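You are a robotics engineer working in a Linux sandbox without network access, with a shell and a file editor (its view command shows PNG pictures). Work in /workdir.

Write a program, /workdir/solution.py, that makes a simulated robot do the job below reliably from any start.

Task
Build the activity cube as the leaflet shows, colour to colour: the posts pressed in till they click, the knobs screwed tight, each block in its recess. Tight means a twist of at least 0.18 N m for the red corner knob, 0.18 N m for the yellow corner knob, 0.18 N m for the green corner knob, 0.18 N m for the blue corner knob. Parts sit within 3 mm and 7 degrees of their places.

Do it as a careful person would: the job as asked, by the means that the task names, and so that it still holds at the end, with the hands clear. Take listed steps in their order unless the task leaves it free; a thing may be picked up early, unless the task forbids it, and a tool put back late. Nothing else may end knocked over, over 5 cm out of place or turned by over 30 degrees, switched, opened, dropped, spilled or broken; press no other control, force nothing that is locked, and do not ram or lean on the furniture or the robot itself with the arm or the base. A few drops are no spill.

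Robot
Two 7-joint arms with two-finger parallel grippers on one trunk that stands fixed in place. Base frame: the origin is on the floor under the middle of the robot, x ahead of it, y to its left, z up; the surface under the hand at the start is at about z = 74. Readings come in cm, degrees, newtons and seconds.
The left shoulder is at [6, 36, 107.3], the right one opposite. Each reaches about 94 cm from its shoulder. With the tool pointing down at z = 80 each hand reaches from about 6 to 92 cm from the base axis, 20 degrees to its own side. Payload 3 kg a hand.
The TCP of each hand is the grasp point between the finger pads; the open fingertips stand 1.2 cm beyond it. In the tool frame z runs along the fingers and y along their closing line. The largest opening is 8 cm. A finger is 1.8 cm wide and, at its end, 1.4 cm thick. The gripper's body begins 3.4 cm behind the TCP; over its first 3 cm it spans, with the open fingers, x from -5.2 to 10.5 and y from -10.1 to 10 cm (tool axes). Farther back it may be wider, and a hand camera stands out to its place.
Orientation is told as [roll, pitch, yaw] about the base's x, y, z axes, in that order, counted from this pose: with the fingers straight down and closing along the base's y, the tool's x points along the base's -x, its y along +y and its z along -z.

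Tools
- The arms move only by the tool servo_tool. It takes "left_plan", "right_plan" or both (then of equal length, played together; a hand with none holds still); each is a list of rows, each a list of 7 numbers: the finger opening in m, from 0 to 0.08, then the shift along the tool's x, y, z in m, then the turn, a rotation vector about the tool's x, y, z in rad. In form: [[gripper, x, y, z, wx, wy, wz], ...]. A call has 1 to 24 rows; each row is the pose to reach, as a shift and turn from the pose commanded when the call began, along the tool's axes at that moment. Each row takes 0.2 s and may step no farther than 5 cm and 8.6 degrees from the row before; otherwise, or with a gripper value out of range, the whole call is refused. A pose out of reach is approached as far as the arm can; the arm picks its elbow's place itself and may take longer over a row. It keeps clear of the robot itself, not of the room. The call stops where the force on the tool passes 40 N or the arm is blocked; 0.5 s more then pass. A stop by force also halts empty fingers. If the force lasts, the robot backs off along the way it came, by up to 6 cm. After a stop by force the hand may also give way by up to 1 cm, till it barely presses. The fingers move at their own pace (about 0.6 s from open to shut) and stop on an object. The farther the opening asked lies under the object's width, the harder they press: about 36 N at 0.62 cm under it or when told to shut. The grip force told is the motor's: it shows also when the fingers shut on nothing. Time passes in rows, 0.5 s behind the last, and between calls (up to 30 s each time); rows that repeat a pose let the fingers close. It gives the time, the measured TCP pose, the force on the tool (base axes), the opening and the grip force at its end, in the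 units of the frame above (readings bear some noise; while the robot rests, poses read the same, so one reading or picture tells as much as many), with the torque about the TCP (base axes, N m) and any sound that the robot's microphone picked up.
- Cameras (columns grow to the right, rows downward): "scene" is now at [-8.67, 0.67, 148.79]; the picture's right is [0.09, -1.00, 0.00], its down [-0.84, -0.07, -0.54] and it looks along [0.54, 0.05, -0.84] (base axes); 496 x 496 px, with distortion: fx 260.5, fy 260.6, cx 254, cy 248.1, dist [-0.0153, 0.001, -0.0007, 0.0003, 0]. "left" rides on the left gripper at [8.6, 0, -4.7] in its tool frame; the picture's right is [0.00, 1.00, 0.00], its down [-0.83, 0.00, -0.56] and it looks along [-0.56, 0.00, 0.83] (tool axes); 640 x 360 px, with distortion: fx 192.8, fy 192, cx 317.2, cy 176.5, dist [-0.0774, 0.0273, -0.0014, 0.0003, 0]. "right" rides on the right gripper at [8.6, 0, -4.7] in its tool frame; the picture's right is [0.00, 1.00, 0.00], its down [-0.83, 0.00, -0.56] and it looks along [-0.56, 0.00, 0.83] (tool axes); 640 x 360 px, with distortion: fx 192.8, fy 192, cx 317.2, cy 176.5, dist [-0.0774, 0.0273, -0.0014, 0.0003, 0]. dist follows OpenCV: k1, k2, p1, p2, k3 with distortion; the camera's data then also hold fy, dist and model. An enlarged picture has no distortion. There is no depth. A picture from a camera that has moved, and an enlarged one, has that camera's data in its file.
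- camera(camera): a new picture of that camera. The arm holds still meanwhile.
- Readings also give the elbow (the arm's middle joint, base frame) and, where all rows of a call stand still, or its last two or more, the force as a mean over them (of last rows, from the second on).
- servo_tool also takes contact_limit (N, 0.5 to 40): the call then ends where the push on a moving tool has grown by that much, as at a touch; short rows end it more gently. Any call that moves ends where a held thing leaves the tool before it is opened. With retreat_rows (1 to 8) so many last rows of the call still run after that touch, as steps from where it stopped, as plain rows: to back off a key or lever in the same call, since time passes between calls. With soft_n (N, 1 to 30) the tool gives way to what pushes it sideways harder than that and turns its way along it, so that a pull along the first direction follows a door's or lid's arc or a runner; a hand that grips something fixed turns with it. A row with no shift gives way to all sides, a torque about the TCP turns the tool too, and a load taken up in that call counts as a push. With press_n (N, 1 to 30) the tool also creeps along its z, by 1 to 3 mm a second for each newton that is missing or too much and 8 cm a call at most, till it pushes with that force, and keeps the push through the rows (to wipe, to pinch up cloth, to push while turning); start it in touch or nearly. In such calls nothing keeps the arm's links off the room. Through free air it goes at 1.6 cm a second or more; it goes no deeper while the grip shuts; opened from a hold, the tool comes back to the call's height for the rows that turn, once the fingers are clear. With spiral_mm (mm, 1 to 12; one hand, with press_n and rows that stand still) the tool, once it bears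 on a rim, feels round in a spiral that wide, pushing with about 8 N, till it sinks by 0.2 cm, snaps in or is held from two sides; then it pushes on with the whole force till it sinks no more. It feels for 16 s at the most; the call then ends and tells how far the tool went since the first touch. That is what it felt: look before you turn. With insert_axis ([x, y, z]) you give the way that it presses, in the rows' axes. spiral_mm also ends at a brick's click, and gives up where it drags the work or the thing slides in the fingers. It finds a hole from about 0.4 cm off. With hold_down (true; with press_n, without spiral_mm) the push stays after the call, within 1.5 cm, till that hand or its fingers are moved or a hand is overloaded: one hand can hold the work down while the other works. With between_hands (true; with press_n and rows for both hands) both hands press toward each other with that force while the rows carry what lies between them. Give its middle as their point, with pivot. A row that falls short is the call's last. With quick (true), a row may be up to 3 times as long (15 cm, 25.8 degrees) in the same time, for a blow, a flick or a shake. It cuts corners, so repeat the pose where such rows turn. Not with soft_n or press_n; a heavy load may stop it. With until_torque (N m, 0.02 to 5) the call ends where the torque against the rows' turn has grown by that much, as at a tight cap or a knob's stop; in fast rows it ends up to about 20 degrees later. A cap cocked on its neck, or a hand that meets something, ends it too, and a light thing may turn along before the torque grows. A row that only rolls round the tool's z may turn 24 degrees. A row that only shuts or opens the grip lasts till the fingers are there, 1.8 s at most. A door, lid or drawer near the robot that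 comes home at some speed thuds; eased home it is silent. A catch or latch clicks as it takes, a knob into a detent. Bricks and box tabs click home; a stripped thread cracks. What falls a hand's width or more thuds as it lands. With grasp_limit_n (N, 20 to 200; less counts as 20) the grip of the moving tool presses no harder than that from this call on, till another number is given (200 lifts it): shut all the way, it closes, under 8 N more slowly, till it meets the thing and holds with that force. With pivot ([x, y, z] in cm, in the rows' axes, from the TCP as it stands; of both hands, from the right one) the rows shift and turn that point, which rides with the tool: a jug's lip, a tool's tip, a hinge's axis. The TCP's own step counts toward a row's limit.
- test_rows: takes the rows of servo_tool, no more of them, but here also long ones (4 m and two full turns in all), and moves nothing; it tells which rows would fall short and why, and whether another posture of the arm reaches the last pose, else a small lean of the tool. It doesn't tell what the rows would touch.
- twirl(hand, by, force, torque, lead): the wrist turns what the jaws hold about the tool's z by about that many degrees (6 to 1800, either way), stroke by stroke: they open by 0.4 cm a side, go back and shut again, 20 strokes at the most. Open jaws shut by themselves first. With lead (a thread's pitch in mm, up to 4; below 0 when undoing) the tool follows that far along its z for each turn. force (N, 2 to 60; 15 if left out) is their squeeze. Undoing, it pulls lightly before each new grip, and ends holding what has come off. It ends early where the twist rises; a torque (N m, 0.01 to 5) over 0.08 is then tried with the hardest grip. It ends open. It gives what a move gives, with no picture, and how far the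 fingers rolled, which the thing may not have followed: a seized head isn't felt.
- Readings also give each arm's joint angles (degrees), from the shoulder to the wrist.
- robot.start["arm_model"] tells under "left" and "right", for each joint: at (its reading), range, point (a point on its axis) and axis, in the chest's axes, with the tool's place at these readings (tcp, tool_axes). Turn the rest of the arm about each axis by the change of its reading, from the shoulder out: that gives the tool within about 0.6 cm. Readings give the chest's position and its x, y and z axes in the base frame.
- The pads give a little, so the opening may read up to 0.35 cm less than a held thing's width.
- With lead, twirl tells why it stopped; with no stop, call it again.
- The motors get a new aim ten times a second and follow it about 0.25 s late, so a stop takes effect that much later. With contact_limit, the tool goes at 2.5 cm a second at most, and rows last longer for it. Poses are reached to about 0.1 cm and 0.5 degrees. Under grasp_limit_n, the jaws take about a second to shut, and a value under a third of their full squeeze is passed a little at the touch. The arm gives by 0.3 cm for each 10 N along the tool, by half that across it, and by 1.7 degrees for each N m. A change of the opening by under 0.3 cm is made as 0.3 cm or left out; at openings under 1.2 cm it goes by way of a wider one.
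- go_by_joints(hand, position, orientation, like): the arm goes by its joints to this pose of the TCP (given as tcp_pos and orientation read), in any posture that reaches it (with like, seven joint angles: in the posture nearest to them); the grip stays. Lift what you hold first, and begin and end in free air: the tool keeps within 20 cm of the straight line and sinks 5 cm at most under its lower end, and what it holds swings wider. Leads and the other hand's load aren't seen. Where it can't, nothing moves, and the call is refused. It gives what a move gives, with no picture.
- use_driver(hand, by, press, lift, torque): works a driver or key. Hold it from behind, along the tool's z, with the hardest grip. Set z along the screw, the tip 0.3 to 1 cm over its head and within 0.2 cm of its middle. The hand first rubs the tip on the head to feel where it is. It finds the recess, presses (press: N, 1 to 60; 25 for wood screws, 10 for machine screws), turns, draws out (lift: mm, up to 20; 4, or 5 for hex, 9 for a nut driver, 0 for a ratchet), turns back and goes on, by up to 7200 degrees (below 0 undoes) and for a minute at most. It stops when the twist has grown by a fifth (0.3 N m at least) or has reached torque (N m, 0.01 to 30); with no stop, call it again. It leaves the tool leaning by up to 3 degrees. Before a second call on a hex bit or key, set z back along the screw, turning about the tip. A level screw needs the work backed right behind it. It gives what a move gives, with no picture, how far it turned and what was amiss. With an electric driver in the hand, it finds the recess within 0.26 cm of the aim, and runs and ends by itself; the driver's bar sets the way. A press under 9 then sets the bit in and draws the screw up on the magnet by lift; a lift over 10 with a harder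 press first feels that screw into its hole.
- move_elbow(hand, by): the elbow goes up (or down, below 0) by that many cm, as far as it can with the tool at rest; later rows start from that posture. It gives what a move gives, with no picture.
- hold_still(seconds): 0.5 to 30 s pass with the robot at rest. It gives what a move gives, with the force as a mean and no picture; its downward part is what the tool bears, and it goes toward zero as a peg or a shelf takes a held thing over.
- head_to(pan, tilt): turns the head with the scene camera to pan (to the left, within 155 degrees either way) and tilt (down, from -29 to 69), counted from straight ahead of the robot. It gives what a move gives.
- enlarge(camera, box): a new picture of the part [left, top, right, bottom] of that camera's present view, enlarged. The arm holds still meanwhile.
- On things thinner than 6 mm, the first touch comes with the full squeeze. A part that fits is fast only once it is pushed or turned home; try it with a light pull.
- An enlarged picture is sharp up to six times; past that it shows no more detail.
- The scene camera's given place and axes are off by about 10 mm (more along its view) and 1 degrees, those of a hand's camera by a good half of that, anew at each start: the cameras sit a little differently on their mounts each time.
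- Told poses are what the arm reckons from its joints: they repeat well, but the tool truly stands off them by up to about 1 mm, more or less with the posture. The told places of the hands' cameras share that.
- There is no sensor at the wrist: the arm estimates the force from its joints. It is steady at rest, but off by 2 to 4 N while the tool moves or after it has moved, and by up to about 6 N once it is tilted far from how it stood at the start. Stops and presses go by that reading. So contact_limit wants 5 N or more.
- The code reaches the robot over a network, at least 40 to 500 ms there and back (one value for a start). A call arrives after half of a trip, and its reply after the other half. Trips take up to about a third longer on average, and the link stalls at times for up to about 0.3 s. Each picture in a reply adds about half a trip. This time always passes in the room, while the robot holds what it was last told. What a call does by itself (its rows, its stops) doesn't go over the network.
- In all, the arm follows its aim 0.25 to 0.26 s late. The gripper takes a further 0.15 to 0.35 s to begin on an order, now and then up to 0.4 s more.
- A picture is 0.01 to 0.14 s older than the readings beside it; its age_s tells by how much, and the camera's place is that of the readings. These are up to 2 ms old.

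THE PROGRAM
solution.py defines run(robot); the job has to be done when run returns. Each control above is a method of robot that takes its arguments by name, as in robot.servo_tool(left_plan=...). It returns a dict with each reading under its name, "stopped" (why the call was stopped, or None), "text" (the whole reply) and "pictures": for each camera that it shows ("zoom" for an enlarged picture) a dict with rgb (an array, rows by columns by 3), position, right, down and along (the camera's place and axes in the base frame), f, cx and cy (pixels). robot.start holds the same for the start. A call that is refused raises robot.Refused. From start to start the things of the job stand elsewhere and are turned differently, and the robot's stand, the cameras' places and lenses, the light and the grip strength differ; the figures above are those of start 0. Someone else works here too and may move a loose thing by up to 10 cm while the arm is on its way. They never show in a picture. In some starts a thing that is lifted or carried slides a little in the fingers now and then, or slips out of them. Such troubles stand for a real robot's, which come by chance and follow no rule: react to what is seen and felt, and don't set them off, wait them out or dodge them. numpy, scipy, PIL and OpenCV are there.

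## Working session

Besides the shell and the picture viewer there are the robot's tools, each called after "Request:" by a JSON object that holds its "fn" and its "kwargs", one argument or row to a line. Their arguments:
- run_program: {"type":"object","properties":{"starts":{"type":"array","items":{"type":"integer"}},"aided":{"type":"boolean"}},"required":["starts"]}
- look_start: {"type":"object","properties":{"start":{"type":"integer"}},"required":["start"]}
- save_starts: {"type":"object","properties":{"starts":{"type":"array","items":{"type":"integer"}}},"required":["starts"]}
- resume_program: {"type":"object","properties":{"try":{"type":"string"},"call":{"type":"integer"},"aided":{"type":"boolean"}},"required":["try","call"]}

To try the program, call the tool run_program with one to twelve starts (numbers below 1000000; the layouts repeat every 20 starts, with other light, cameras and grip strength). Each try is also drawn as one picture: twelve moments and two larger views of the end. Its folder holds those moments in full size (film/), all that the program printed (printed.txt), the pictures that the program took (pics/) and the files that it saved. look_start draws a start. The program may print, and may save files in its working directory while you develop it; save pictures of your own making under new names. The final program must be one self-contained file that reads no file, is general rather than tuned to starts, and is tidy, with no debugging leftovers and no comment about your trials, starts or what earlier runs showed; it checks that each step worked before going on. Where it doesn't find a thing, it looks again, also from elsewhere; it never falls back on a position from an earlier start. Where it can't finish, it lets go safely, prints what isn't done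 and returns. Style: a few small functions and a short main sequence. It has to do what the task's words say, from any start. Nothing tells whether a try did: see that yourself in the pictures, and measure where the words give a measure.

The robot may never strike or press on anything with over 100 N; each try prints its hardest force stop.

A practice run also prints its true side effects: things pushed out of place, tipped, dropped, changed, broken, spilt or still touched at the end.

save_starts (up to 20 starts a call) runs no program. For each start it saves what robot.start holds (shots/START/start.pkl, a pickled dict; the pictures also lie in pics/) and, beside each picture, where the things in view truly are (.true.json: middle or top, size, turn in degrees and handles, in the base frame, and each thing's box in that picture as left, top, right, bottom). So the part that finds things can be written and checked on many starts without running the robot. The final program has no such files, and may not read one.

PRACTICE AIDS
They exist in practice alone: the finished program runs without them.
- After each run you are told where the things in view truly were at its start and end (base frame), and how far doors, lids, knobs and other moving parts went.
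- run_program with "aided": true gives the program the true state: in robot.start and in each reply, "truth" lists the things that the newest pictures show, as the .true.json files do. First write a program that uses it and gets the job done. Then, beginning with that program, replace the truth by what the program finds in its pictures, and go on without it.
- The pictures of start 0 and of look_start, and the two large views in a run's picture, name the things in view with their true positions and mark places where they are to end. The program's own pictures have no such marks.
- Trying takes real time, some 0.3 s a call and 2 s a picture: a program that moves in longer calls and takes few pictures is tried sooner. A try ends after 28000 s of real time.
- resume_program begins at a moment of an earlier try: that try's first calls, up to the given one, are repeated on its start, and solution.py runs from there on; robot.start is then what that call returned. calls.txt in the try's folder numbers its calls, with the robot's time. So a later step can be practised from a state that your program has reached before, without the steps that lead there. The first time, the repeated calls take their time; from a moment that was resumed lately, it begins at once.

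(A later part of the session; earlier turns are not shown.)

Request:
{"fn": "run_program", "kwargs": {
  "starts": [51,55,60,61,62,63,64,65,66,67,68,69]
}}

```text
start 51: the program ran to its end; ended at 1642 s after 630 calls; force stops 0; side effects: none; picture: runs/033_start51/film.png
truly, at the start (base frame, cm): cube base middle [66.1, 5.0, 75.0], turned -91.0 degrees; orange sun panel middle [68.1, -17.8, 78.6], turned -90.0 degrees; purple star panel middle [55.7, -17.8, 78.6], turned -90.0 degrees; teal raindrop panel middle [74.3, -17.7, 78.6], turned -90.0 degrees; pink heart panel middle [61.9, -17.8, 78.6], turned -90.0 degrees; cube lid middle [68.6, 30.8, 76.4], turned -90.0 degrees; red round block middle [54.7, 27.9, 75.9], turned -90.0 degrees; blue square block middle [54.7, 39.5, 75.9], turned -90.0 degrees; green triangle block middle [54.4, 34.1, 75.9], turned -60.0 degrees; yellow hexagon block middle [54.7, 22.1, 75.9], turned -90.0 degrees; red corner post middle [61.9, -28.3, 80.4], turned -90.0 degrees; red corner knob middle [68.1, -34.1, 75.4], turned -135.0 degrees; yellow corner post middle [74.3, -28.2, 80.4], turned -90.0 degrees; yellow corner knob middle [55.7, -34.1, 75.4], turned -135.0 degrees; green corner post middle [55.7, -28.3, 80.4], turned -90.0 degrees; green corner knob middle [74.3, -34.0, 75.4], turned -135.0 degrees
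truly, at the end (base frame, cm): cube base middle [59.8, 4.8, 75.0], turned -91.0 degrees; orange sun panel middle [53.1, 4.8, 80.2], turned -91.0 degrees; purple star panel middle [59.7, -2.0, 80.2], turned 178.0 degrees; teal raindrop panel middle [66.7, 4.5, 80.2], turned -91.0 degrees; pink heart panel middle [60.1, 11.6, 80.2], turned 179.0 degrees; cube lid middle [59.9, 4.8, 86.5], turned -92.0 degrees; red round block middle [54.8, 4.9, 86.6], turned -2.0 degrees; blue square block middle [59.7, -0.2, 86.6], turned -91.0 degrees; green triangle block middle [64.2, 5.0, 86.6], turned -61.0 degrees; yellow hexagon block middle [59.9, 9.7, 86.6], turned -31.0 degrees; red corner post middle [53.2, 11.7, 80.9], turned -92.0 degrees; red corner knob middle [53.2, 11.7, 86.9], turned -155.0 degrees; yellow corner post middle [52.9, -1.9, 80.9], turned -91.0 degrees; yellow corner knob middle [52.9, -1.9, 86.9], turned -141.0 degrees; green corner post middle [66.5, -2.2, 80.9], turned -91.0 degrees; green corner knob middle [66.5, -2.2, 86.9], turned -152.0 degrees
Setback: it slipped out of the fingers

start 55: the program ran to its end; ended at 1682 s after 640 calls; force stops 1, the hardest at 40 N; side effects: none; picture: runs/033_start55/film.png
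truly, at the start (base frame, cm): cube base middle [59.0, 11.3, 75.0], turned -90.0 degrees; orange sun panel middle [61.0, -10.7, 78.6], turned -90.0 degrees; purple star panel middle [48.6, -10.7, 78.6], turned -90.0 degrees; teal raindrop panel middle [67.2, -10.7, 78.6], turned -90.0 degrees; pink heart panel middle [54.8, -10.7, 78.6], turned -90.0 degrees; cube lid middle [61.5, 37.8, 76.4], turned -90.0 degrees; red round block middle [47.6, 34.9, 75.9], turned -90.0 degrees; blue square block middle [47.6, 46.5, 75.9], turned -90.0 degrees; green triangle block middle [47.3, 41.2, 75.9], turned -60.0 degrees; yellow hexagon block middle [47.6, 29.1, 75.9], turned -90.0 degrees; red corner post middle [54.8, -21.2, 80.4], turned -90.0 degrees; red corner knob middle [61.0, -27.0, 75.4], turned -135.0 degrees; yellow corner post middle [67.2, -21.2, 80.4], turned -90.0 degrees; yellow corner knob middle [48.6, -27.0, 75.4], turned -135.0 degrees; green corner post middle [48.6, -21.2, 80.4], turned -90.0 degrees; green corner knob middle [67.2, -27.0, 75.4], turned -135.0 degrees
truly, at the end (base frame, cm): cube base middle [54.3, 11.2, 75.0], turned -91.0 degrees; orange sun panel middle [47.5, 11.4, 80.2], turned -91.0 degrees; purple star panel middle [54.2, 4.5, 80.2], turned 179.0 degrees; teal raindrop panel middle [61.0, 11.0, 80.2], turned -91.0 degrees; pink heart panel middle [54.5, 18.1, 80.2], turned 179.0 degrees; cube lid middle [54.4, 11.3, 86.5], turned -91.0 degrees; red round block middle [49.3, 11.4, 86.6], turned -7.0 degrees; blue square block middle [54.3, 6.3, 86.6], turned -92.0 degrees; green triangle block middle [58.8, 11.6, 86.6], turned -62.0 degrees; yellow hexagon block middle [54.5, 16.2, 86.6], turned -31.0 degrees; red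 corner post middle [47.6, 18.2, 80.9], turned -91.0 degrees; red corner knob middle [47.6, 18.2, 86.9], turned -151.0 degrees; yellow corner post middle [47.3, 4.6, 80.9], turned -91.0 degrees; yellow corner knob middle [47.3, 4.6, 86.9], turned -140.0 degrees; green corner post middle [60.9, 4.3, 80.9], turned -91.0 degrees; green corner knob middle [60.9, 4.3, 86.9], turned -147.0 degrees
Setback: it slipped out of the fingers

start 60: the program ran to its end; ended at 1745 s after 614 calls; force stops 0; side effects: none; picture: runs/033_start60/film.png
truly, at the start (base frame, cm): cube base middle [44.6, 6.8, 75.0], turned -90.0 degrees; orange sun panel middle [46.9, -17.8, 78.6], turned -90.0 degrees; purple star panel middle [34.5, -17.8, 78.6], turned -90.0 degrees; teal raindrop panel middle [53.1, -17.8, 78.6], turned -90.0 degrees; pink heart panel middle [40.7, -17.8, 78.6], turned -90.0 degrees; cube lid middle [47.2, 33.3, 76.4], turned -92.0 degrees; red round block middle [33.2, 30.8, 75.9], turned -92.0 degrees; blue square block middle [33.5, 42.4, 75.9], turned -92.0 degrees; green triangle block middle [33.1, 37.1, 75.9], turned -62.0 degrees; yellow hexagon block middle [33.0, 25.0, 75.9], turned -92.0 degrees; red corner post middle [40.7, -28.3, 80.4], turned -90.0 degrees; red corner knob middle [46.9, -34.1, 75.4], turned -135.0 degrees; yellow corner post middle [53.1, -28.3, 80.4], turned -90.0 degrees; yellow corner knob middle [34.5, -34.1, 75.4], turned -135.0 degrees; green corner post middle [34.5, -28.3, 80.4], turned -90.0 degrees; green corner knob middle [53.1, -34.1, 75.4], turned -135.0 degrees
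truly, at the end (base frame, cm): cube base middle [43.8, 7.6, 75.0], turned -93.0 degrees; orange sun panel middle [37.0, 8.1, 80.2], turned -93.0 degrees; purple star panel middle [43.4, 0.9, 80.2], turned 177.0 degrees; teal raindrop panel middle [50.6, 7.4, 80.2], turned -93.0 degrees; pink heart panel middle [44.1, 14.5, 80.2], turned 177.0 degrees; cube lid middle [43.8, 7.6, 86.5], turned -93.0 degrees; red round block middle [38.9, 7.9, 86.6], turned -10.0 degrees; blue square block middle [43.6, 2.6, 86.6], turned -92.0 degrees; green triangle block middle [48.3, 7.9, 86.6], turned -63.0 degrees; yellow hexagon block middle [44.1, 12.7, 86.6], turned -93.0 degrees; red corner post middle [37.4, 14.8, 80.9], turned -93.0 degrees; red corner knob middle [37.4, 14.8, 86.9], turned -145.0 degrees; yellow corner post middle [36.6, 1.2, 80.9], turned -93.0 degrees; yellow corner knob middle [36.6, 1.2, 86.9], turned -148.0 degrees; green corner post middle [50.2, 0.5, 80.9], turned -93.0 degrees; green corner knob middle [50.2, 0.5, 86.9], turned -153.0 degrees

start 61: the program ran to its end; ended at 1883 s after 610 calls; force stops 0; side effects: none; picture: runs/033_start61/film.png
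truly, at the start (base frame, cm): cube base middle [55.0, 2.1, 75.0], turned -86.0 degrees; orange sun panel middle [56.8, -20.9, 78.6], turned -90.0 degrees; purple star panel middle [44.4, -20.9, 78.6], turned -90.0 degrees; teal raindrop panel middle [63.0, -20.9, 78.6], turned -90.0 degrees; pink heart panel middle [50.6, -20.9, 78.6], turned -90.0 degrees; cube lid middle [57.9, 29.0, 76.4], turned -90.0 degrees; red round block middle [44.0, 26.2, 75.9], turned -90.0 degrees; blue square block middle [44.0, 37.8, 75.9], turned -90.0 degrees; green triangle block middle [43.7, 32.5, 75.9], turned -60.0 degrees; yellow hexagon block middle [43.9, 20.4, 75.9], turned -90.0 degrees; red corner post middle [50.6, -31.4, 80.4], turned -90.0 degrees; red corner knob middle [56.8, -37.2, 75.4], turned -135.0 degrees; yellow corner post middle [63.0, -31.4, 80.4], turned -90.0 degrees; yellow corner knob middle [44.4, -37.2, 75.4], turned -135.0 degrees; green corner post middle [44.4, -31.4, 80.4], turned -90.0 degrees; green corner knob middle [63.0, -37.2, 75.4], turned -135.0 degrees
truly, at the end (base frame, cm): cube base middle [55.1, 2.0, 75.0], turned -86.0 degrees; orange sun panel middle [48.4, 1.5, 80.2], turned -86.0 degrees; purple star panel middle [55.7, -4.8, 80.2], turned -176.0 degrees; teal raindrop panel middle [61.9, 2.5, 80.2], turned -86.0 degrees; pink heart panel middle [54.7, 8.8, 80.2], turned -176.0 degrees; cube lid middle [55.1, 2.0, 86.5], turned -86.0 degrees; red round block middle [50.1, 1.6, 86.6], turned -3.0 degrees; blue square block middle [55.4, -3.0, 86.6], turned -86.0 degrees; green triangle block middle [59.5, 2.7, 86.6], turned -56.0 degrees; yellow hexagon block middle [54.7, 7.0, 86.6], turned -146.0 degrees; red corner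 post middle [47.9, 8.3, 80.9], turned -86.0 degrees; red corner knob middle [47.9, 8.3, 86.9], turned -144.0 degrees; yellow corner post middle [48.8, -5.2, 80.9], turned -86.0 degrees; yellow corner knob middle [48.8, -5.2, 86.9], turned -138.0 degrees; green corner post middle [62.4, -4.3, 80.9], turned -86.0 degrees; green corner knob middle [62.4, -4.3, 86.9], turned -151.0 degrees

start 62: the program ran to its end; ended at 1793 s after 631 calls; force stops 0; side effects: none; picture: runs/033_start62/film.png
truly, at the start (base frame, cm): cube base middle [55.4, 7.8, 75.0], turned -90.0 degrees; orange sun panel middle [57.5, -14.2, 78.6], turned -90.0 degrees; purple star panel middle [45.1, -14.2, 78.6], turned -90.0 degrees; teal raindrop panel middle [63.7, -14.2, 78.6], turned -90.0 degrees; pink heart panel middle [51.3, -14.2, 78.6], turned -90.0 degrees; cube lid middle [58.0, 34.3, 76.4], turned -90.0 degrees; red round block middle [44.1, 31.4, 75.9], turned -90.0 degrees; blue square block middle [44.1, 43.0, 75.9], turned -90.0 degrees; green triangle block middle [43.8, 37.6, 75.9], turned -60.0 degrees; yellow hexagon block middle [44.1, 25.6, 75.9], turned -90.0 degrees; red corner post middle [51.3, -24.7, 80.4], turned -90.0 degrees; red corner knob middle [57.5, -30.5, 75.4], turned -135.0 degrees; yellow corner post middle [63.7, -24.7, 80.4], turned -90.0 degrees; yellow corner knob middle [45.1, -30.5, 75.4], turned -135.0 degrees; green corner post middle [45.1, -24.7, 80.4], turned -90.0 degrees; green corner knob middle [63.7, -30.5, 75.4], turned -135.0 degrees
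truly, at the end (base frame, cm): cube base middle [54.7, 7.6, 75.0], turned -90.0 degrees; orange sun panel middle [47.9, 7.6, 80.2], turned -90.0 degrees; purple star panel middle [54.8, 0.8, 80.2], turned -179.0 degrees; teal raindrop panel middle [61.5, 7.7, 80.2], turned -90.0 degrees; pink heart panel middle [54.8, 14.4, 80.2], turned -180.0 degrees; cube lid middle [54.7, 7.5, 86.5], turned -90.0 degrees; red round block middle [49.7, 7.6, 86.6], turned -7.0 degrees; blue square block middle [54.8, 2.6, 86.6], turned -89.0 degrees; green triangle block middle [59.1, 8.1, 86.6], turned -60.0 degrees; yellow hexagon block middle [54.7, 12.6, 86.6], turned -29.0 degrees; red corner post middle [47.9, 14.4, 80.9], turned -90.0 degrees; red corner knob middle [47.9, 14.4, 86.9], turned -147.0 degrees; yellow corner post middle [48.0, 0.8, 80.9], turned -90.0 degrees; yellow corner knob middle [48.0, 0.8, 86.9], turned -147.0 degrees; green corner post middle [61.6, 0.8, 80.9], turned -90.0 degrees; green corner knob middle [61.6, 0.8, 86.9], turned -140.0 degrees

start 63: the program ran to its end; ended at 1693 s after 654 calls; force stops 1, the hardest at 40 N; side effects: none; picture: runs/033_start63/film.png
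truly, at the start (base frame, cm): cube base middle [62.2, 3.9, 75.0], turned -91.0 degrees; orange sun panel middle [64.6, -21.3, 78.6], turned -90.0 degrees; purple star panel middle [52.2, -21.3, 78.6], turned -90.0 degrees; teal raindrop panel middle [70.8, -21.3, 78.6], turned -90.0 degrees; pink heart panel middle [58.4, -21.3, 78.6], turned -90.0 degrees; cube lid middle [64.8, 30.1, 76.4], turned -90.0 degrees; red round block middle [50.8, 27.3, 75.9], turned -90.0 degrees; blue square block middle [50.9, 38.9, 75.9], turned -90.0 degrees; green triangle block middle [50.6, 33.5, 75.9], turned -60.0 degrees; yellow hexagon block middle [50.8, 21.5, 75.9], turned -90.0 degrees; red corner post middle [58.4, -31.8, 80.4], turned -90.0 degrees; red corner knob middle [64.6, -37.6, 75.4], turned -135.0 degrees; yellow corner post middle [70.8, -31.8, 80.4], turned -90.0 degrees; yellow corner knob middle [52.2, -37.6, 75.4], turned -135.0 degrees; green corner post middle [52.2, -31.8, 80.4], turned -90.0 degrees; green corner knob middle [70.8, -37.6, 75.4], turned -135.0 degrees
truly, at the end (base frame, cm): cube base middle [61.2, 3.9, 75.0], turned -90.0 degrees; orange sun panel middle [54.4, 3.9, 80.2], turned -90.0 degrees; purple star panel middle [61.3, -2.9, 80.2], turned 180.0 degrees; teal raindrop panel middle [68.0, 3.9, 80.2], turned -90.0 degrees; pink heart panel middle [61.2, 10.7, 80.2], turned 180.0 degrees; cube lid middle [61.2, 3.8, 86.5], turned -90.0 degrees; red round block middle [56.2, 3.8, 86.6], turned -9.0 degrees; blue square block middle [61.2, -1.2, 86.6], turned -90.0 degrees; green triangle block middle [65.6, 4.2, 86.6], turned -60.0 degrees; yellow hexagon block middle [61.2, 8.8, 86.6], turned -90.0 degrees; red corner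 post middle [54.4, 10.7, 80.9], turned -90.0 degrees; red corner knob middle [54.4, 10.7, 86.9], turned -133.0 degrees; yellow corner post middle [54.4, -2.9, 80.9], turned -90.0 degrees; yellow corner knob middle [54.4, -2.9, 86.9], turned -146.0 degrees; green corner post middle [68.0, -2.9, 80.9], turned -90.0 degrees; green corner knob middle [68.0, -2.9, 86.9], turned -136.0 degrees
Setback: it slipped out of the fingers

start 64: the program ran to its end; ended at 1616 s after 651 calls; force stops 0; side effects: none; picture: runs/033_start64/film.png
truly, at the start (base frame, cm): cube base middle [59.0, -2.8, 75.0], turned -90.0 degrees; orange sun panel middle [60.2, -24.5, 78.6], turned -90.0 degrees; purple star panel middle [47.8, -24.6, 78.6], turned -90.0 degrees; teal raindrop panel middle [66.4, -24.5, 78.6], turned -90.0 degrees; pink heart panel middle [54.0, -24.6, 78.6], turned -90.0 degrees; cube lid middle [61.5, 26.3, 76.4], turned -94.0 degrees; red round block middle [47.4, 24.3, 75.9], turned -94.0 degrees; blue square block middle [48.2, 35.9, 75.9], turned -94.0 degrees; green triangle block middle [47.6, 30.6, 75.9], turned -64.0 degrees; yellow hexagon block middle [47.0, 18.5, 75.9], turned -94.0 degrees; red corner post middle [54.1, -35.1, 80.4], turned -90.0 degrees; red corner knob middle [60.3, -40.8, 75.4], turned -135.0 degrees; yellow corner post middle [66.5, -35.0, 80.4], turned -90.0 degrees; yellow corner knob middle [47.9, -40.9, 75.4], turned -135.0 degrees; green corner post middle [47.9, -35.1, 80.4], turned -90.0 degrees; green corner knob middle [66.5, -40.8, 75.4], turned -135.0 degrees
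truly, at the end (base frame, cm): cube base middle [58.8, -2.8, 75.0], turned -92.0 degrees; orange sun panel middle [52.0, -2.7, 80.2], turned -92.0 degrees; purple star panel middle [58.7, -9.6, 80.2], turned 178.0 degrees; teal raindrop panel middle [65.7, -2.9, 80.2], turned -92.0 degrees; pink heart panel middle [59.1, 4.0, 80.2], turned 178.0 degrees; cube lid middle [58.9, -2.8, 86.5], turned -92.0 degrees; red round block middle [53.9, -2.5, 86.6], turned -10.0 degrees; blue square block middle [58.6, -7.8, 86.6], turned -92.0 degrees; green triangle block middle [63.3, -2.4, 86.6], turned -62.0 degrees; yellow hexagon block middle [59.0, 2.2, 86.6], turned -92.0 degrees; red corner post middle [52.2, 4.2, 80.9], turned -92.0 degrees; red corner knob middle [52.2, 4.2, 86.9], turned -156.0 degrees; yellow corner post middle [51.9, -9.4, 80.9], turned -92.0 degrees; yellow corner knob middle [51.9, -9.4, 86.9], turned -146.0 degrees; green corner post middle [65.4, -9.8, 80.9], turned -92.0 degrees; green corner knob middle [65.4, -9.8, 86.9], turned -153.0 degrees

start 65: the program ran to its end; ended at 1607 s after 640 calls; force stops 0; side effects: none; picture: runs/033_start65/film.png
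truly, at the start (base frame, cm): cube base middle [59.0, 11.3, 75.0], turned -90.0 degrees; orange sun panel middle [60.8, -10.5, 78.6], turned -90.0 degrees; purple star panel middle [48.4, -10.4, 78.6], turned -90.0 degrees; teal raindrop panel middle [67.0, -10.5, 78.6], turned -90.0 degrees; pink heart panel middle [54.6, -10.5, 78.6], turned -90.0 degrees; cube lid middle [61.5, 37.8, 76.4], turned -90.0 degrees; red round block middle [47.6, 34.9, 75.9], turned -90.0 degrees; blue square block middle [47.6, 46.5, 75.9], turned -90.0 degrees; green triangle block middle [47.3, 41.2, 75.9], turned -60.0 degrees; yellow hexagon block middle [47.6, 29.1, 75.9], turned -90.0 degrees; red corner post middle [54.5, -21.0, 80.4], turned -90.0 degrees; red corner knob middle [60.7, -26.8, 75.4], turned -135.0 degrees; yellow corner post middle [66.9, -21.0, 80.4], turned -90.0 degrees; yellow corner knob middle [48.3, -26.7, 75.4], turned -135.0 degrees; green corner post middle [48.3, -20.9, 80.4], turned -90.0 degrees; green corner knob middle [66.9, -26.8, 75.4], turned -135.0 degrees
truly, at the end (base frame, cm): cube base middle [54.2, 11.4, 75.0], turned -90.0 degrees; orange sun panel middle [47.4, 11.4, 80.2], turned -90.0 degrees; purple star panel middle [54.2, 4.6, 80.2], turned 180.0 degrees; teal raindrop panel middle [61.1, 11.4, 80.2], turned -90.0 degrees; pink heart panel middle [54.3, 18.2, 80.2], turned 180.0 degrees; cube lid middle [54.3, 11.4, 86.5], turned -90.0 degrees; red round block middle [49.3, 11.5, 86.6], turned -1.0 degrees; blue square block middle [54.3, 6.5, 86.6], turned -90.0 degrees; green triangle block middle [58.7, 11.9, 86.6], turned -60.0 degrees; yellow hexagon block middle [54.3, 16.4, 86.6], turned -31.0 degrees; red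 corner post middle [47.4, 18.2, 80.9], turned -91.0 degrees; red corner knob middle [47.4, 18.2, 86.9], turned -147.0 degrees; yellow corner post middle [47.4, 4.6, 80.9], turned -90.0 degrees; yellow corner knob middle [47.4, 4.6, 86.9], turned -144.0 degrees; green corner post middle [61.0, 4.6, 80.9], turned -91.0 degrees; green corner knob middle [61.0, 4.6, 86.9], turned -149.0 degrees

start 66: the program ran to its end; ended at 1624 s after 617 calls; force stops 1, the hardest at 40 N; side effects: none; picture: runs/033_start66/film.png
truly, at the start (base frame, cm): cube base middle [59.5, 0.6, 75.0], turned -84.0 degrees; orange sun panel middle [61.0, -24.8, 78.6], turned -90.0 degrees; purple star panel middle [48.6, -24.8, 78.6], turned -90.0 degrees; teal raindrop panel middle [67.2, -24.8, 78.6], turned -90.0 degrees; pink heart panel middle [54.8, -24.8, 78.6], turned -90.0 degrees; cube lid middle [61.5, 27.4, 76.4], turned -89.0 degrees; red round block middle [47.6, 24.3, 75.9], turned -89.0 degrees; blue square block middle [47.4, 35.9, 75.9], turned -89.0 degrees; green triangle block middle [47.2, 30.5, 75.9], turned -59.0 degrees; yellow hexagon block middle [47.7, 18.5, 75.9], turned -89.0 degrees; red corner post middle [54.8, -35.3, 80.4], turned -90.0 degrees; red corner knob middle [61.0, -41.1, 75.4], turned -135.0 degrees; yellow corner post middle [67.2, -35.3, 80.4], turned -90.0 degrees; yellow corner knob middle [48.6, -41.1, 75.4], turned -135.0 degrees; green corner post middle [48.6, -35.3, 80.4], turned -90.0 degrees; green corner knob middle [67.2, -41.1, 75.4], turned -135.0 degrees
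truly, at the end (base frame, cm): cube base middle [60.1, 0.8, 75.0], turned -83.0 degrees; orange sun panel middle [53.4, 0.0, 80.2], turned -83.0 degrees; purple star panel middle [60.9, -5.9, 80.2], turned -173.0 degrees; teal raindrop panel middle [66.9, 1.6, 80.2], turned -83.0 degrees; pink heart panel middle [59.4, 7.6, 80.2], turned -173.0 degrees; cube lid middle [60.2, 0.8, 86.5], turned -83.0 degrees; red round block middle [55.1, 0.2, 86.6], turned -1.0 degrees; blue square block middle [60.7, -4.1, 86.6], turned -83.0 degrees; green triangle block middle [64.6, 0.8, 86.6], turned 66.0 degrees; yellow hexagon block middle [59.5, 5.8, 86.6], turned -84.0 degrees; red corner post middle [52.6, 6.8, 80.9], turned -83.0 degrees; red corner knob middle [52.6, 6.8, 86.9], turned -139.0 degrees; yellow corner post middle [54.1, -6.7, 80.9], turned -84.0 degrees; yellow corner knob middle [54.1, -6.7, 86.9], turned 132.0 degrees; green corner post middle [67.6, -5.2, 80.9], turned -83.0 degrees; green corner knob middle [67.6, -5.2, 86.9], turned -168.0 degrees

start 67: the program ran to its end; ended at 1732 s after 626 calls; force stops 0; side effects: none; picture: runs/033_start67/film.png
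truly, at the start (base frame, cm): cube base middle [60.6, 3.3, 75.0], turned -66.0 degrees; orange sun panel middle [64.5, -21.3, 78.6], turned -90.0 degrees; purple star panel middle [52.1, -21.3, 78.6], turned -90.0 degrees; teal raindrop panel middle [70.7, -21.3, 78.6], turned -90.0 degrees; pink heart panel middle [58.3, -21.3, 78.6], turned -90.0 degrees; cube lid middle [64.9, 30.6, 76.4], turned -92.0 degrees; red round block middle [50.9, 28.1, 75.9], turned -92.0 degrees; blue square block middle [51.2, 39.7, 75.9], turned -92.0 degrees; green triangle block middle [50.8, 34.4, 75.9], turned -62.0 degrees; yellow hexagon block middle [50.7, 22.3, 75.9], turned -92.0 degrees; red corner post middle [58.3, -31.8, 80.4], turned -90.0 degrees; red corner knob middle [64.5, -37.6, 75.4], turned -135.0 degrees; yellow corner post middle [70.7, -31.8, 80.4], turned -90.0 degrees; yellow corner knob middle [52.1, -37.6, 75.4], turned -135.0 degrees; green corner post middle [52.1, -31.8, 80.4], turned -90.0 degrees; green corner knob middle [70.7, -37.6, 75.4], turned -135.0 degrees
truly, at the end (base frame, cm): cube base middle [60.0, 3.0, 75.0], turned -65.0 degrees; orange sun panel middle [53.9, 0.2, 80.2], turned -65.0 degrees; purple star panel middle [62.9, -3.2, 80.2], turned -155.0 degrees; teal raindrop panel middle [66.1, 5.9, 80.2], turned -65.0 degrees; pink heart panel middle [57.1, 9.2, 80.2], turned -155.0 degrees; cube lid middle [60.1, 3.1, 86.5], turned -65.0 degrees; red round block middle [55.6, 1.0, 86.6], turned -7.0 degrees; blue square block middle [62.2, -1.4, 86.6], turned -65.0 degrees; green triangle block middle [63.9, 5.3, 86.6], turned -35.0 degrees; yellow hexagon block middle [58.0, 7.6, 86.6], turned -125.0 degrees; red corner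 post middle [51.0, 6.3, 80.9], turned -65.0 degrees; red corner knob middle [51.0, 6.3, 86.9], turned -172.0 degrees; yellow corner post middle [56.8, -6.0, 80.9], turned -65.0 degrees; yellow corner knob middle [56.8, -6.0, 86.9], turned -165.0 degrees; green corner post middle [69.1, -0.3, 80.9], turned -65.0 degrees; green corner knob middle [69.1, -0.3, 86.9], turned -164.0 degrees

start 68: the program ran to its end; ended at 625 s after 445 calls; force stops 0; side effects: none; picture: runs/033_start68/film.png
truly, at the start (base frame, cm): cube base middle [62.4, 8.0, 75.0], turned -95.0 degrees; orange sun panel middle [64.6, -14.2, 78.6], turned -90.0 degrees; purple star panel middle [52.2, -14.2, 78.6], turned -90.0 degrees; teal raindrop panel middle [70.8, -14.2, 78.6], turned -90.0 degrees; pink heart panel middle [58.4, -14.2, 78.6], turned -90.0 degrees; cube lid middle [64.6, 34.8, 76.4], turned -93.0 degrees; red round block middle [50.5, 32.5, 75.9], turned -93.0 degrees; blue square block middle [51.1, 44.1, 75.9], turned -93.0 degrees; green triangle block middle [50.6, 38.8, 75.9], turned -63.0 degrees; yellow hexagon block middle [50.3, 26.7, 75.9], turned -93.0 degrees; red corner post middle [58.4, -24.7, 80.4], turned -90.0 degrees; red corner knob middle [64.6, -30.5, 75.4], turned -135.0 degrees; yellow corner post middle [70.8, -24.7, 80.4], turned -90.0 degrees; yellow corner knob middle [52.2, -30.5, 75.4], turned -135.0 degrees; green corner post middle [52.2, -24.7, 80.4], turned -90.0 degrees; green corner knob middle [70.8, -30.5, 75.4], turned -135.0 degrees
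truly, at the end (base frame, cm): cube base middle [57.5, 8.4, 75.0], turned -96.0 degrees; orange sun panel middle [64.5, -14.2, 78.6], turned -90.0 degrees; purple star panel middle [57.0, -4.3, 75.9], turned 25.0 degrees; teal raindrop panel middle [64.3, 7.7, 80.2], turned -96.0 degrees; pink heart panel middle [58.2, 15.2, 80.2], turned 174.0 degrees; cube lid middle [64.6, 34.8, 76.4], turned -93.0 degrees; red round block middle [50.5, 32.5, 75.9], turned -93.0 degrees; blue square block middle [51.1, 44.1, 75.9], turned -93.0 degrees; green triangle block middle [50.6, 38.8, 75.9], turned -63.0 degrees; yellow hexagon block middle [50.3, 26.7, 75.9], turned -93.0 degrees; red corner post middle [51.5, 15.9, 80.9], turned -96.0 degrees; red corner knob middle [64.5, -30.5, 75.4], turned -135.0 degrees; yellow corner post middle [50.1, 2.3, 80.9], turned -96.0 degrees; yellow corner knob middle [52.1, -30.5, 75.4], turned -135.0 degrees; green corner post middle [63.6, 0.9, 80.9], turned -96.0 degrees; green corner knob middle [70.7, -30.5, 75.4], turned -135.0 degrees
Setback: it slipped out of the fingers
Setback: it is not to be seen
Setback: it is no longer where it was
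Setback: it is no longer where it was
Setback: it is not to be seen
Stopped, as it is not to be seen. Not done: purple panel, orange panel, lid, blue knob, green knob, yellow knob, red knob, yellow block, green block, blue block, red block

start 69: the program ran to its end; ended at 1750 s after 622 calls; force stops 0; side effects: none; picture: runs/033_start69/film.png
truly, at the start (base frame, cm): cube base middle [65.7, 5.2, 75.0], turned -90.0 degrees; orange sun panel middle [68.1, -17.8, 78.6], turned -90.0 degrees; purple star panel middle [55.7, -17.8, 78.6], turned -90.0 degrees; teal raindrop panel middle [74.3, -17.7, 78.6], turned -90.0 degrees; pink heart panel middle [61.9, -17.8, 78.6], turned -90.0 degrees; cube lid middle [68.3, 31.2, 76.4], turned -89.0 degrees; red round block middle [54.4, 28.1, 75.9], turned -89.0 degrees; blue square block middle [54.3, 39.7, 75.9], turned -89.0 degrees; green triangle block middle [54.1, 34.4, 75.9], turned -59.0 degrees; yellow hexagon block middle [54.5, 22.3, 75.9], turned -89.0 degrees; red corner post middle [61.9, -28.3, 80.4], turned -90.0 degrees; red corner knob middle [68.1, -34.1, 75.4], turned -135.0 degrees; yellow corner post middle [74.3, -28.2, 80.4], turned -90.0 degrees; yellow corner knob middle [55.7, -34.1, 75.4], turned -135.0 degrees; green corner post middle [55.7, -28.3, 80.4], turned -90.0 degrees; green corner knob middle [74.3, -34.0, 75.4], turned -135.0 degrees
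truly, at the end (base frame, cm): cube base middle [59.7, 5.0, 75.0], turned -92.0 degrees; orange sun panel middle [52.9, 5.2, 80.2], turned -92.0 degrees; purple star panel middle [59.4, -1.7, 80.2], turned 178.0 degrees; teal raindrop panel middle [66.5, 4.7, 80.2], turned -92.0 degrees; pink heart panel middle [60.0, 11.9, 80.2], turned 178.0 degrees; cube lid middle [59.7, 5.1, 86.5], turned -92.0 degrees; red round block middle [54.8, 5.3, 86.6], turned 0.0 degrees; blue square block middle [59.5, 0.1, 86.6], turned -93.0 degrees; green triangle block middle [64.2, 4.4, 86.6], turned 58.0 degrees; yellow hexagon block middle [59.9, 10.0, 86.6], turned -32.0 degrees; red corner post middle [53.1, 12.1, 80.9], turned -92.0 degrees; red corner knob middle [53.2, 12.1, 86.9], turned -151.0 degrees; yellow corner post middle [52.6, -1.5, 80.9], turned -92.0 degrees; yellow corner knob middle [52.6, -1.5, 86.9], turned -150.0 degrees; green corner post middle [66.2, -2.0, 80.9], turned -92.0 degrees; green corner knob middle [66.2, -2.0, 86.9], turned -155.0 degrees
```

```bash
cd /workdir
head -5 runs/033_start68/calls.txt | cut -c1-250; grep -n -i 'left the' runs/033_*/calls.txt | cut -c1-260; ls runs/033_start68 runs/033_start68/film; ls runs/033_start68/pics | wc -l
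```

```text
1 1.2 s head_to
2 1.4 s camera
3 4.0 s servo_tool
4 5.0 s go_by_joints
5 7.3 s servo_tool
runs/033_start68:
calls.txt
film
film.png
pics
printed.txt
solution.py

runs/033_start68/film:
00_0s.png
01_20s.png
02_60s.png
03_89s.png
04_113s.png
05_145s.png
06_205s.png
07_257s.png
08_322s.png
09_402s.png
10_552s.png
11_625s.png
394
```

View /workdir/runs/033_start68/film.png

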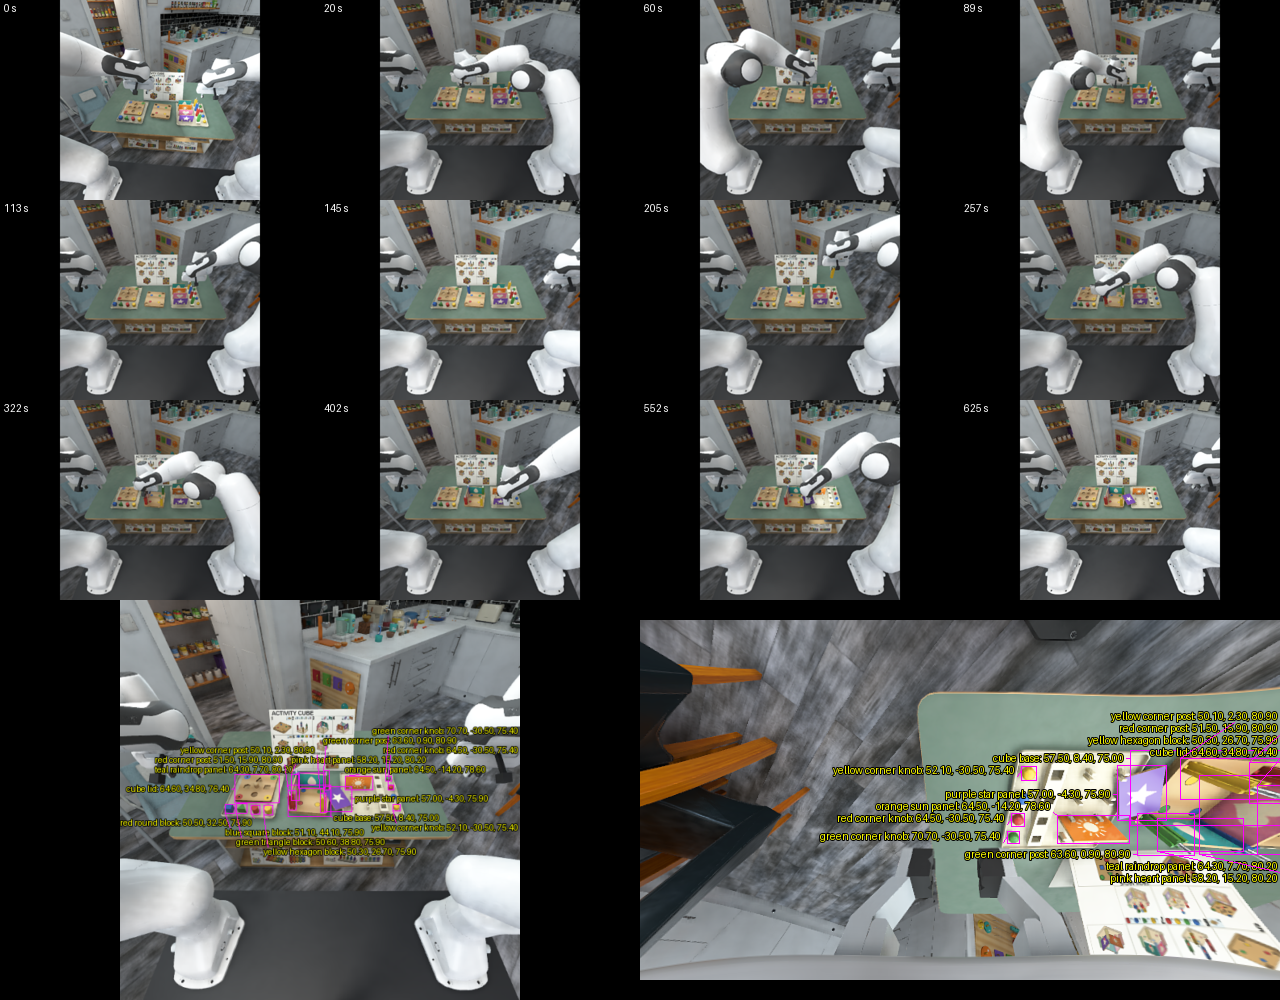

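```bash
cd /workdir; for s in 66 63 55 67; do echo "== $s"; grep -n -B1 twirl runs/033_start$s/calls.txt | grep -v '^--' | awk '{printf "%s %s; ", $2, substr($4,1,5)} END{print ""}'; done; cat runs/033_start66/printed.txt; grep -h -E 'twirl' runs/032_start5[0-3]/log.txt | head -24 | cut -c1-330
```

```text
== 66
557.9 servo; 619.5 twirl; 623.2 servo; 686.4 twirl; 690.1 servo; 726.6 twirl; 730.2 servo; 742.6 twirl; 783.4 servo; 846.0 twirl; 849.6 servo; 911.6 twirl; 915.3 servo; 942.2 twirl; 945.8 servo; 961.1 twirl; 1003.9 servo; 1068.0 twirl; 1071.7 servo; 1134.2 twirl; 1137.9 servo; 1175.1 twirl; 1178.7 servo; 1191.5 twirl; 1236.2 servo; 1298.6 twirl; 1302.2 servo; 1366.1 twirl; 1369.8 servo; 1431.0 twirl; 1434.7 servo; 1447.2 twirl; 
== 63
640.9 servo; 702.0 twirl; 705.8 servo; 768.0 twirl; 771.8 servo; 808.2 twirl; 811.9 servo; 824.0 twirl; 870.1 servo; 932.8 twirl; 936.5 servo; 999.5 twirl; 1003.3 servo; 1041.0 twirl; 1044.8 servo; 1056.9 twirl; 1100.4 servo; 1164.1 twirl; 1167.9 servo; 1231.2 twirl; 1235.0 servo; 1271.8 twirl; 1275.6 servo; 1287.7 twirl; 1328.1 servo; 1391.3 twirl; 1395.1 servo; 1457.8 twirl; 1461.6 servo; 1498.1 twirl; 1501.9 servo; 1514.0 twirl; 
== 55
637.4 servo; 698.4 twirl; 702.2 servo; 764.2 twirl; 768.0 servo; 803.4 twirl; 807.2 servo; 819.9 twirl; 865.1 servo; 926.0 twirl; 929.8 servo; 991.1 twirl; 994.9 servo; 1029.3 twirl; 1033.2 servo; 1045.4 twirl; 1086.6 servo; 1148.9 twirl; 1152.8 servo; 1214.4 twirl; 1218.2 servo; 1254.3 twirl; 1258.1 servo; 1270.5 twirl; 1321.4 servo; 1381.8 twirl; 1385.6 servo; 1446.8 twirl; 1450.6 servo; 1492.8 twirl; 1496.7 servo; 1509.2 twirl; 
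== 67
638.3 servo; 699.0 twirl; 702.9 servo; 764.2 twirl; 768.1 servo; 817.8 twirl; 821.7 servo; 834.5 twirl; 882.8 servo; 943.9 twirl; 947.8 servo; 1009.5 twirl; 1013.4 servo; 1059.4 twirl; 1063.4 servo; 1076.0 twirl; 1121.4 servo; 1182.7 twirl; 1186.7 servo; 1249.0 twirl; 1253.0 servo; 1288.0 twirl; 1292.0 servo; 1304.4 twirl; 1347.4 servo; 1408.7 twirl; 1412.7 servo; 1450.0 twirl; 1454.3 servo; 1516.4 twirl; 1520.8 servo; 1533.4 twirl; 
 679 ! r twirl {'by': 1800, 'lead': 1.25, 'torque': 0.3, 'force': 15} [69.28, 7.48, 87.71] [0.2, -0.8, -79.7] F [0.7, 0.1, -1.2] w 4.14  ['fingers rolled: 940.0', 'strokes: 6']
 745 ! r twirl {'by': 1800, 'lead': 0.2, 'torque': 0.3, 'force': 15} [69.31, 7.47, 87.31] [0.7, 0.4, -74.8] F [-0.3, 1.0, -1.5] w 4.14  ['fingers rolled: 940.0', 'strokes: 6']
 800 ! r twirl {'by': 1800, 'lead': 0.2, 'torque': 0.3, 'force': 15} [69.32, 7.29, 87.37] [0.0, -0.2, 54.1] F [-0.6, 1.1, -0.8] w 4.16 the twist at the wrist rose to the torque asked for ['fingers rolled: 455.0', 'strokes: 5']
 816 ! r twirl {'by': 60, 'lead': 0.2, 'torque': 0.2, 'force': 40} [69.34, 7.32, 87.42] [0.0, 0.0, 94.6] F [1.0, 0.9, -2.2] w 3.98 the twist at the wrist rose to the torque asked for ['fingers rolled: 2.0', 'strokes: 2']
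 927 ! r twirl {'by': 1800, 'lead': 1.25, 'torque': 0.3, 'force': 15} [69.39, -6.27, 87.65] [-0.7, -0.3, -100.8] F [0.4, 2.0, -0.3] w 4.14  ['fingers rolled: 960.0', 'strokes: 6']
 994 ! r twirl {'by': 1800, 'lead': 0.2, 'torque': 0.3, 'force': 15} [69.34, -6.37, 87.18] [0.3, 0.0, -96.6] F [-0.4, 1.1, -1.2] w 4.16  ['fingers rolled: 940.0', 'strokes: 6']
1079 ! r twirl {'by': 1800, 'lead': 0.2, 'torque': 0.3, 'force': 15} [69.16, -6.66, 87.39] [0.0, -0.1, -40.9] F [0.0, -0.5, -1.8] w 4.16 the twist at the wrist rose to the torque asked for ['fingers rolled: 880.0', 'strokes: 7']
1098 ! r twirl {'by': 60, 'lead': 0.2, 'torque': 0.2, 'force': 40} [69.12, -6.69, 87.41] [0.0, -0.1, -3.7] F [-1.5, 0.1, -0.5] w 3.98 the twist at the wrist rose to the torque asked for ['fingers rolled: 42.0', 'strokes: 2']
1202 ! r twirl {'by': 1800, 'lead': 1.25, 'torque': 0.3, 'force': 15} [55.63, -6.41, 87.77] [-0.7, 0.2, -101.3] F [0.2, 2.0, -0.3] w 4.14  ['fingers rolled: 960.0', 'strokes: 6']
1270 ! r twirl {'by': 1800, 'lead': 0.2, 'torque': 0.3, 'force': 15} [55.5, -6.42, 87.21] [-0.3, 0.4, -106.8] F [-1.1, 0.9, -0.1] w 4.16  ['fingers rolled: 950.0', 'strokes: 6']
1340 ! r twirl {'by': 1800, 'lead': 0.2, 'torque': 0.3, 'force': 15} [55.47, -6.5, 87.53] [0.0, 0.4, 16.3] F [0.5, 1.3, -0.1] w 4.14 the twist at the wrist rose to the torque asked for ['fingers rolled: 654.0', 'strokes: 6']
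1356 ! r twirl {'by': 60, 'lead': 0.2, 'torque': 0.2, 'force': 40} [55.44, -6.53, 87.42] [0.0, 0.1, 50.2] F [-0.9, 0.6, -0.3] w 4.05 the twist at the wrist rose to the torque asked for ['fingers rolled: 2.0', 'strokes: 2']
1460 ! r twirl {'by': 1800, 'lead': 1.25, 'torque': 0.3, 'force': 15} [55.86, 7.18, 87.81] [-0.6, 0.6, -81.6] F [-1.3, 0.2, 0.7] w 4.11  ['fingers rolled: 940.0', 'strokes: 6']
1514 ! r twirl {'by': 1800, 'lead': 0.2, 'torque': 0.3, 'force': 15} [55.82, 7.18, 87.17] [0.0, 0.3, -38.0] F [-0.1, 0.6, 0.3] w 2.57 it has come off its thread and is still held ['fingers rolled: 721.0', 'strokes: 5']
1557 ! r twirl {'by': 1800, 'lead': 0.2, 'torque': 0.3, 'force': 15} [55.85, 7.12, 87.32] [0.0, 0.1, -47.0] F [-1.3, -0.3, -0.1] w 4.05 the twist at the wrist rose to the torque asked for ['fingers rolled: 411.0', 'strokes: 5']
1573 ! r twirl {'by': 60, 'lead': 0.2, 'torque': 0.2, 'force': 40} [55.83, 7.15, 87.39] [0.0, -0.1, -7.5] F [0.0, -0.2, -0.7] w 4.0 the twist at the wrist rose to the torque asked for ['fingers rolled: 2.0', 'strokes: 2']
 751 ! r twirl {'by': 1800, 'lead': 1.25, 'torque': 0.3, 'force': 15} [66.83, 11.76, 87.71] [0.2, 0.0, -70.4] F [1.7, 1.3, 0.0] w 4.14  ['fingers rolled: 930.0', 'strokes: 6']
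 818 ! r twirl {'by': 1800, 'lead': 0.2, 'torque': 0.3, 'force': 15} [66.83, 11.68, 87.09] [0.0, 0.3, -65.7] F [2.0, 0.3, -1.0] w 4.14  ['fingers rolled: 940.0', 'strokes: 6']
 889 ! r twirl {'by': 1800, 'lead': 0.2, 'torque': 0.3, 'force': 15} [66.87, 11.58, 87.52] [-0.1, -0.2, 97.9] F [1.1, -0.5, -1.2] w 4.11 the twist at the wrist rose to the torque asked for ['fingers rolled: 480.0', 'strokes: 8']
 905 ! r twirl {'by': 60, 'lead': 0.2, 'torque': 0.2, 'force': 40} [66.87, 11.58, 87.45] [0.0, -0.1, 135.8] F [1.2, -0.5, -2.1] w 4.03 the twist at the wrist rose to the torque asked for ['fingers rolled: 2.0', 'strokes: 2']
1013 ! r twirl {'by': 1800, 'lead': 1.25, 'torque': 0.3, 'force': 15} [66.69, -1.97, 87.85] [0.4, 0.2, -91.3] F [2.3, -0.2, 0.6] w 4.14  ['fingers rolled: 950.0', 'strokes: 6']
1080 ! r twirl {'by': 1800, 'lead': 0.2, 'torque': 0.3, 'force': 15} [66.64, -2.04, 87.18] [0.0, 0.5, -96.8] F [1.3, 0.9, -1.8] w 4.14  ['fingers rolled: 950.0', 'strokes: 6']
1136 ! r twirl {'by': 1800, 'lead': 0.2, 'torque': 0.3, 'force': 15} [66.67, -2.15, 87.51] [0.0, -0.1, 43.2] F [2.1, 0.2, 0.4] w 4.11 the twist at the wrist rose to the torque asked for ['fingers rolled: 506.0', 'strokes: 5']
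1154 ! r twirl {'by': 60, 'lead': 0.2, 'torque': 0.2, 'force': 40} [66.67, -2.21, 87.48] [0.0, -0.1, 83.3] F [0.8, 2.0, -0.8] w 4.07 the twist at the wrist rose to the torque asked for ['fingers rolled: 41.0', 'strokes: 2']
```

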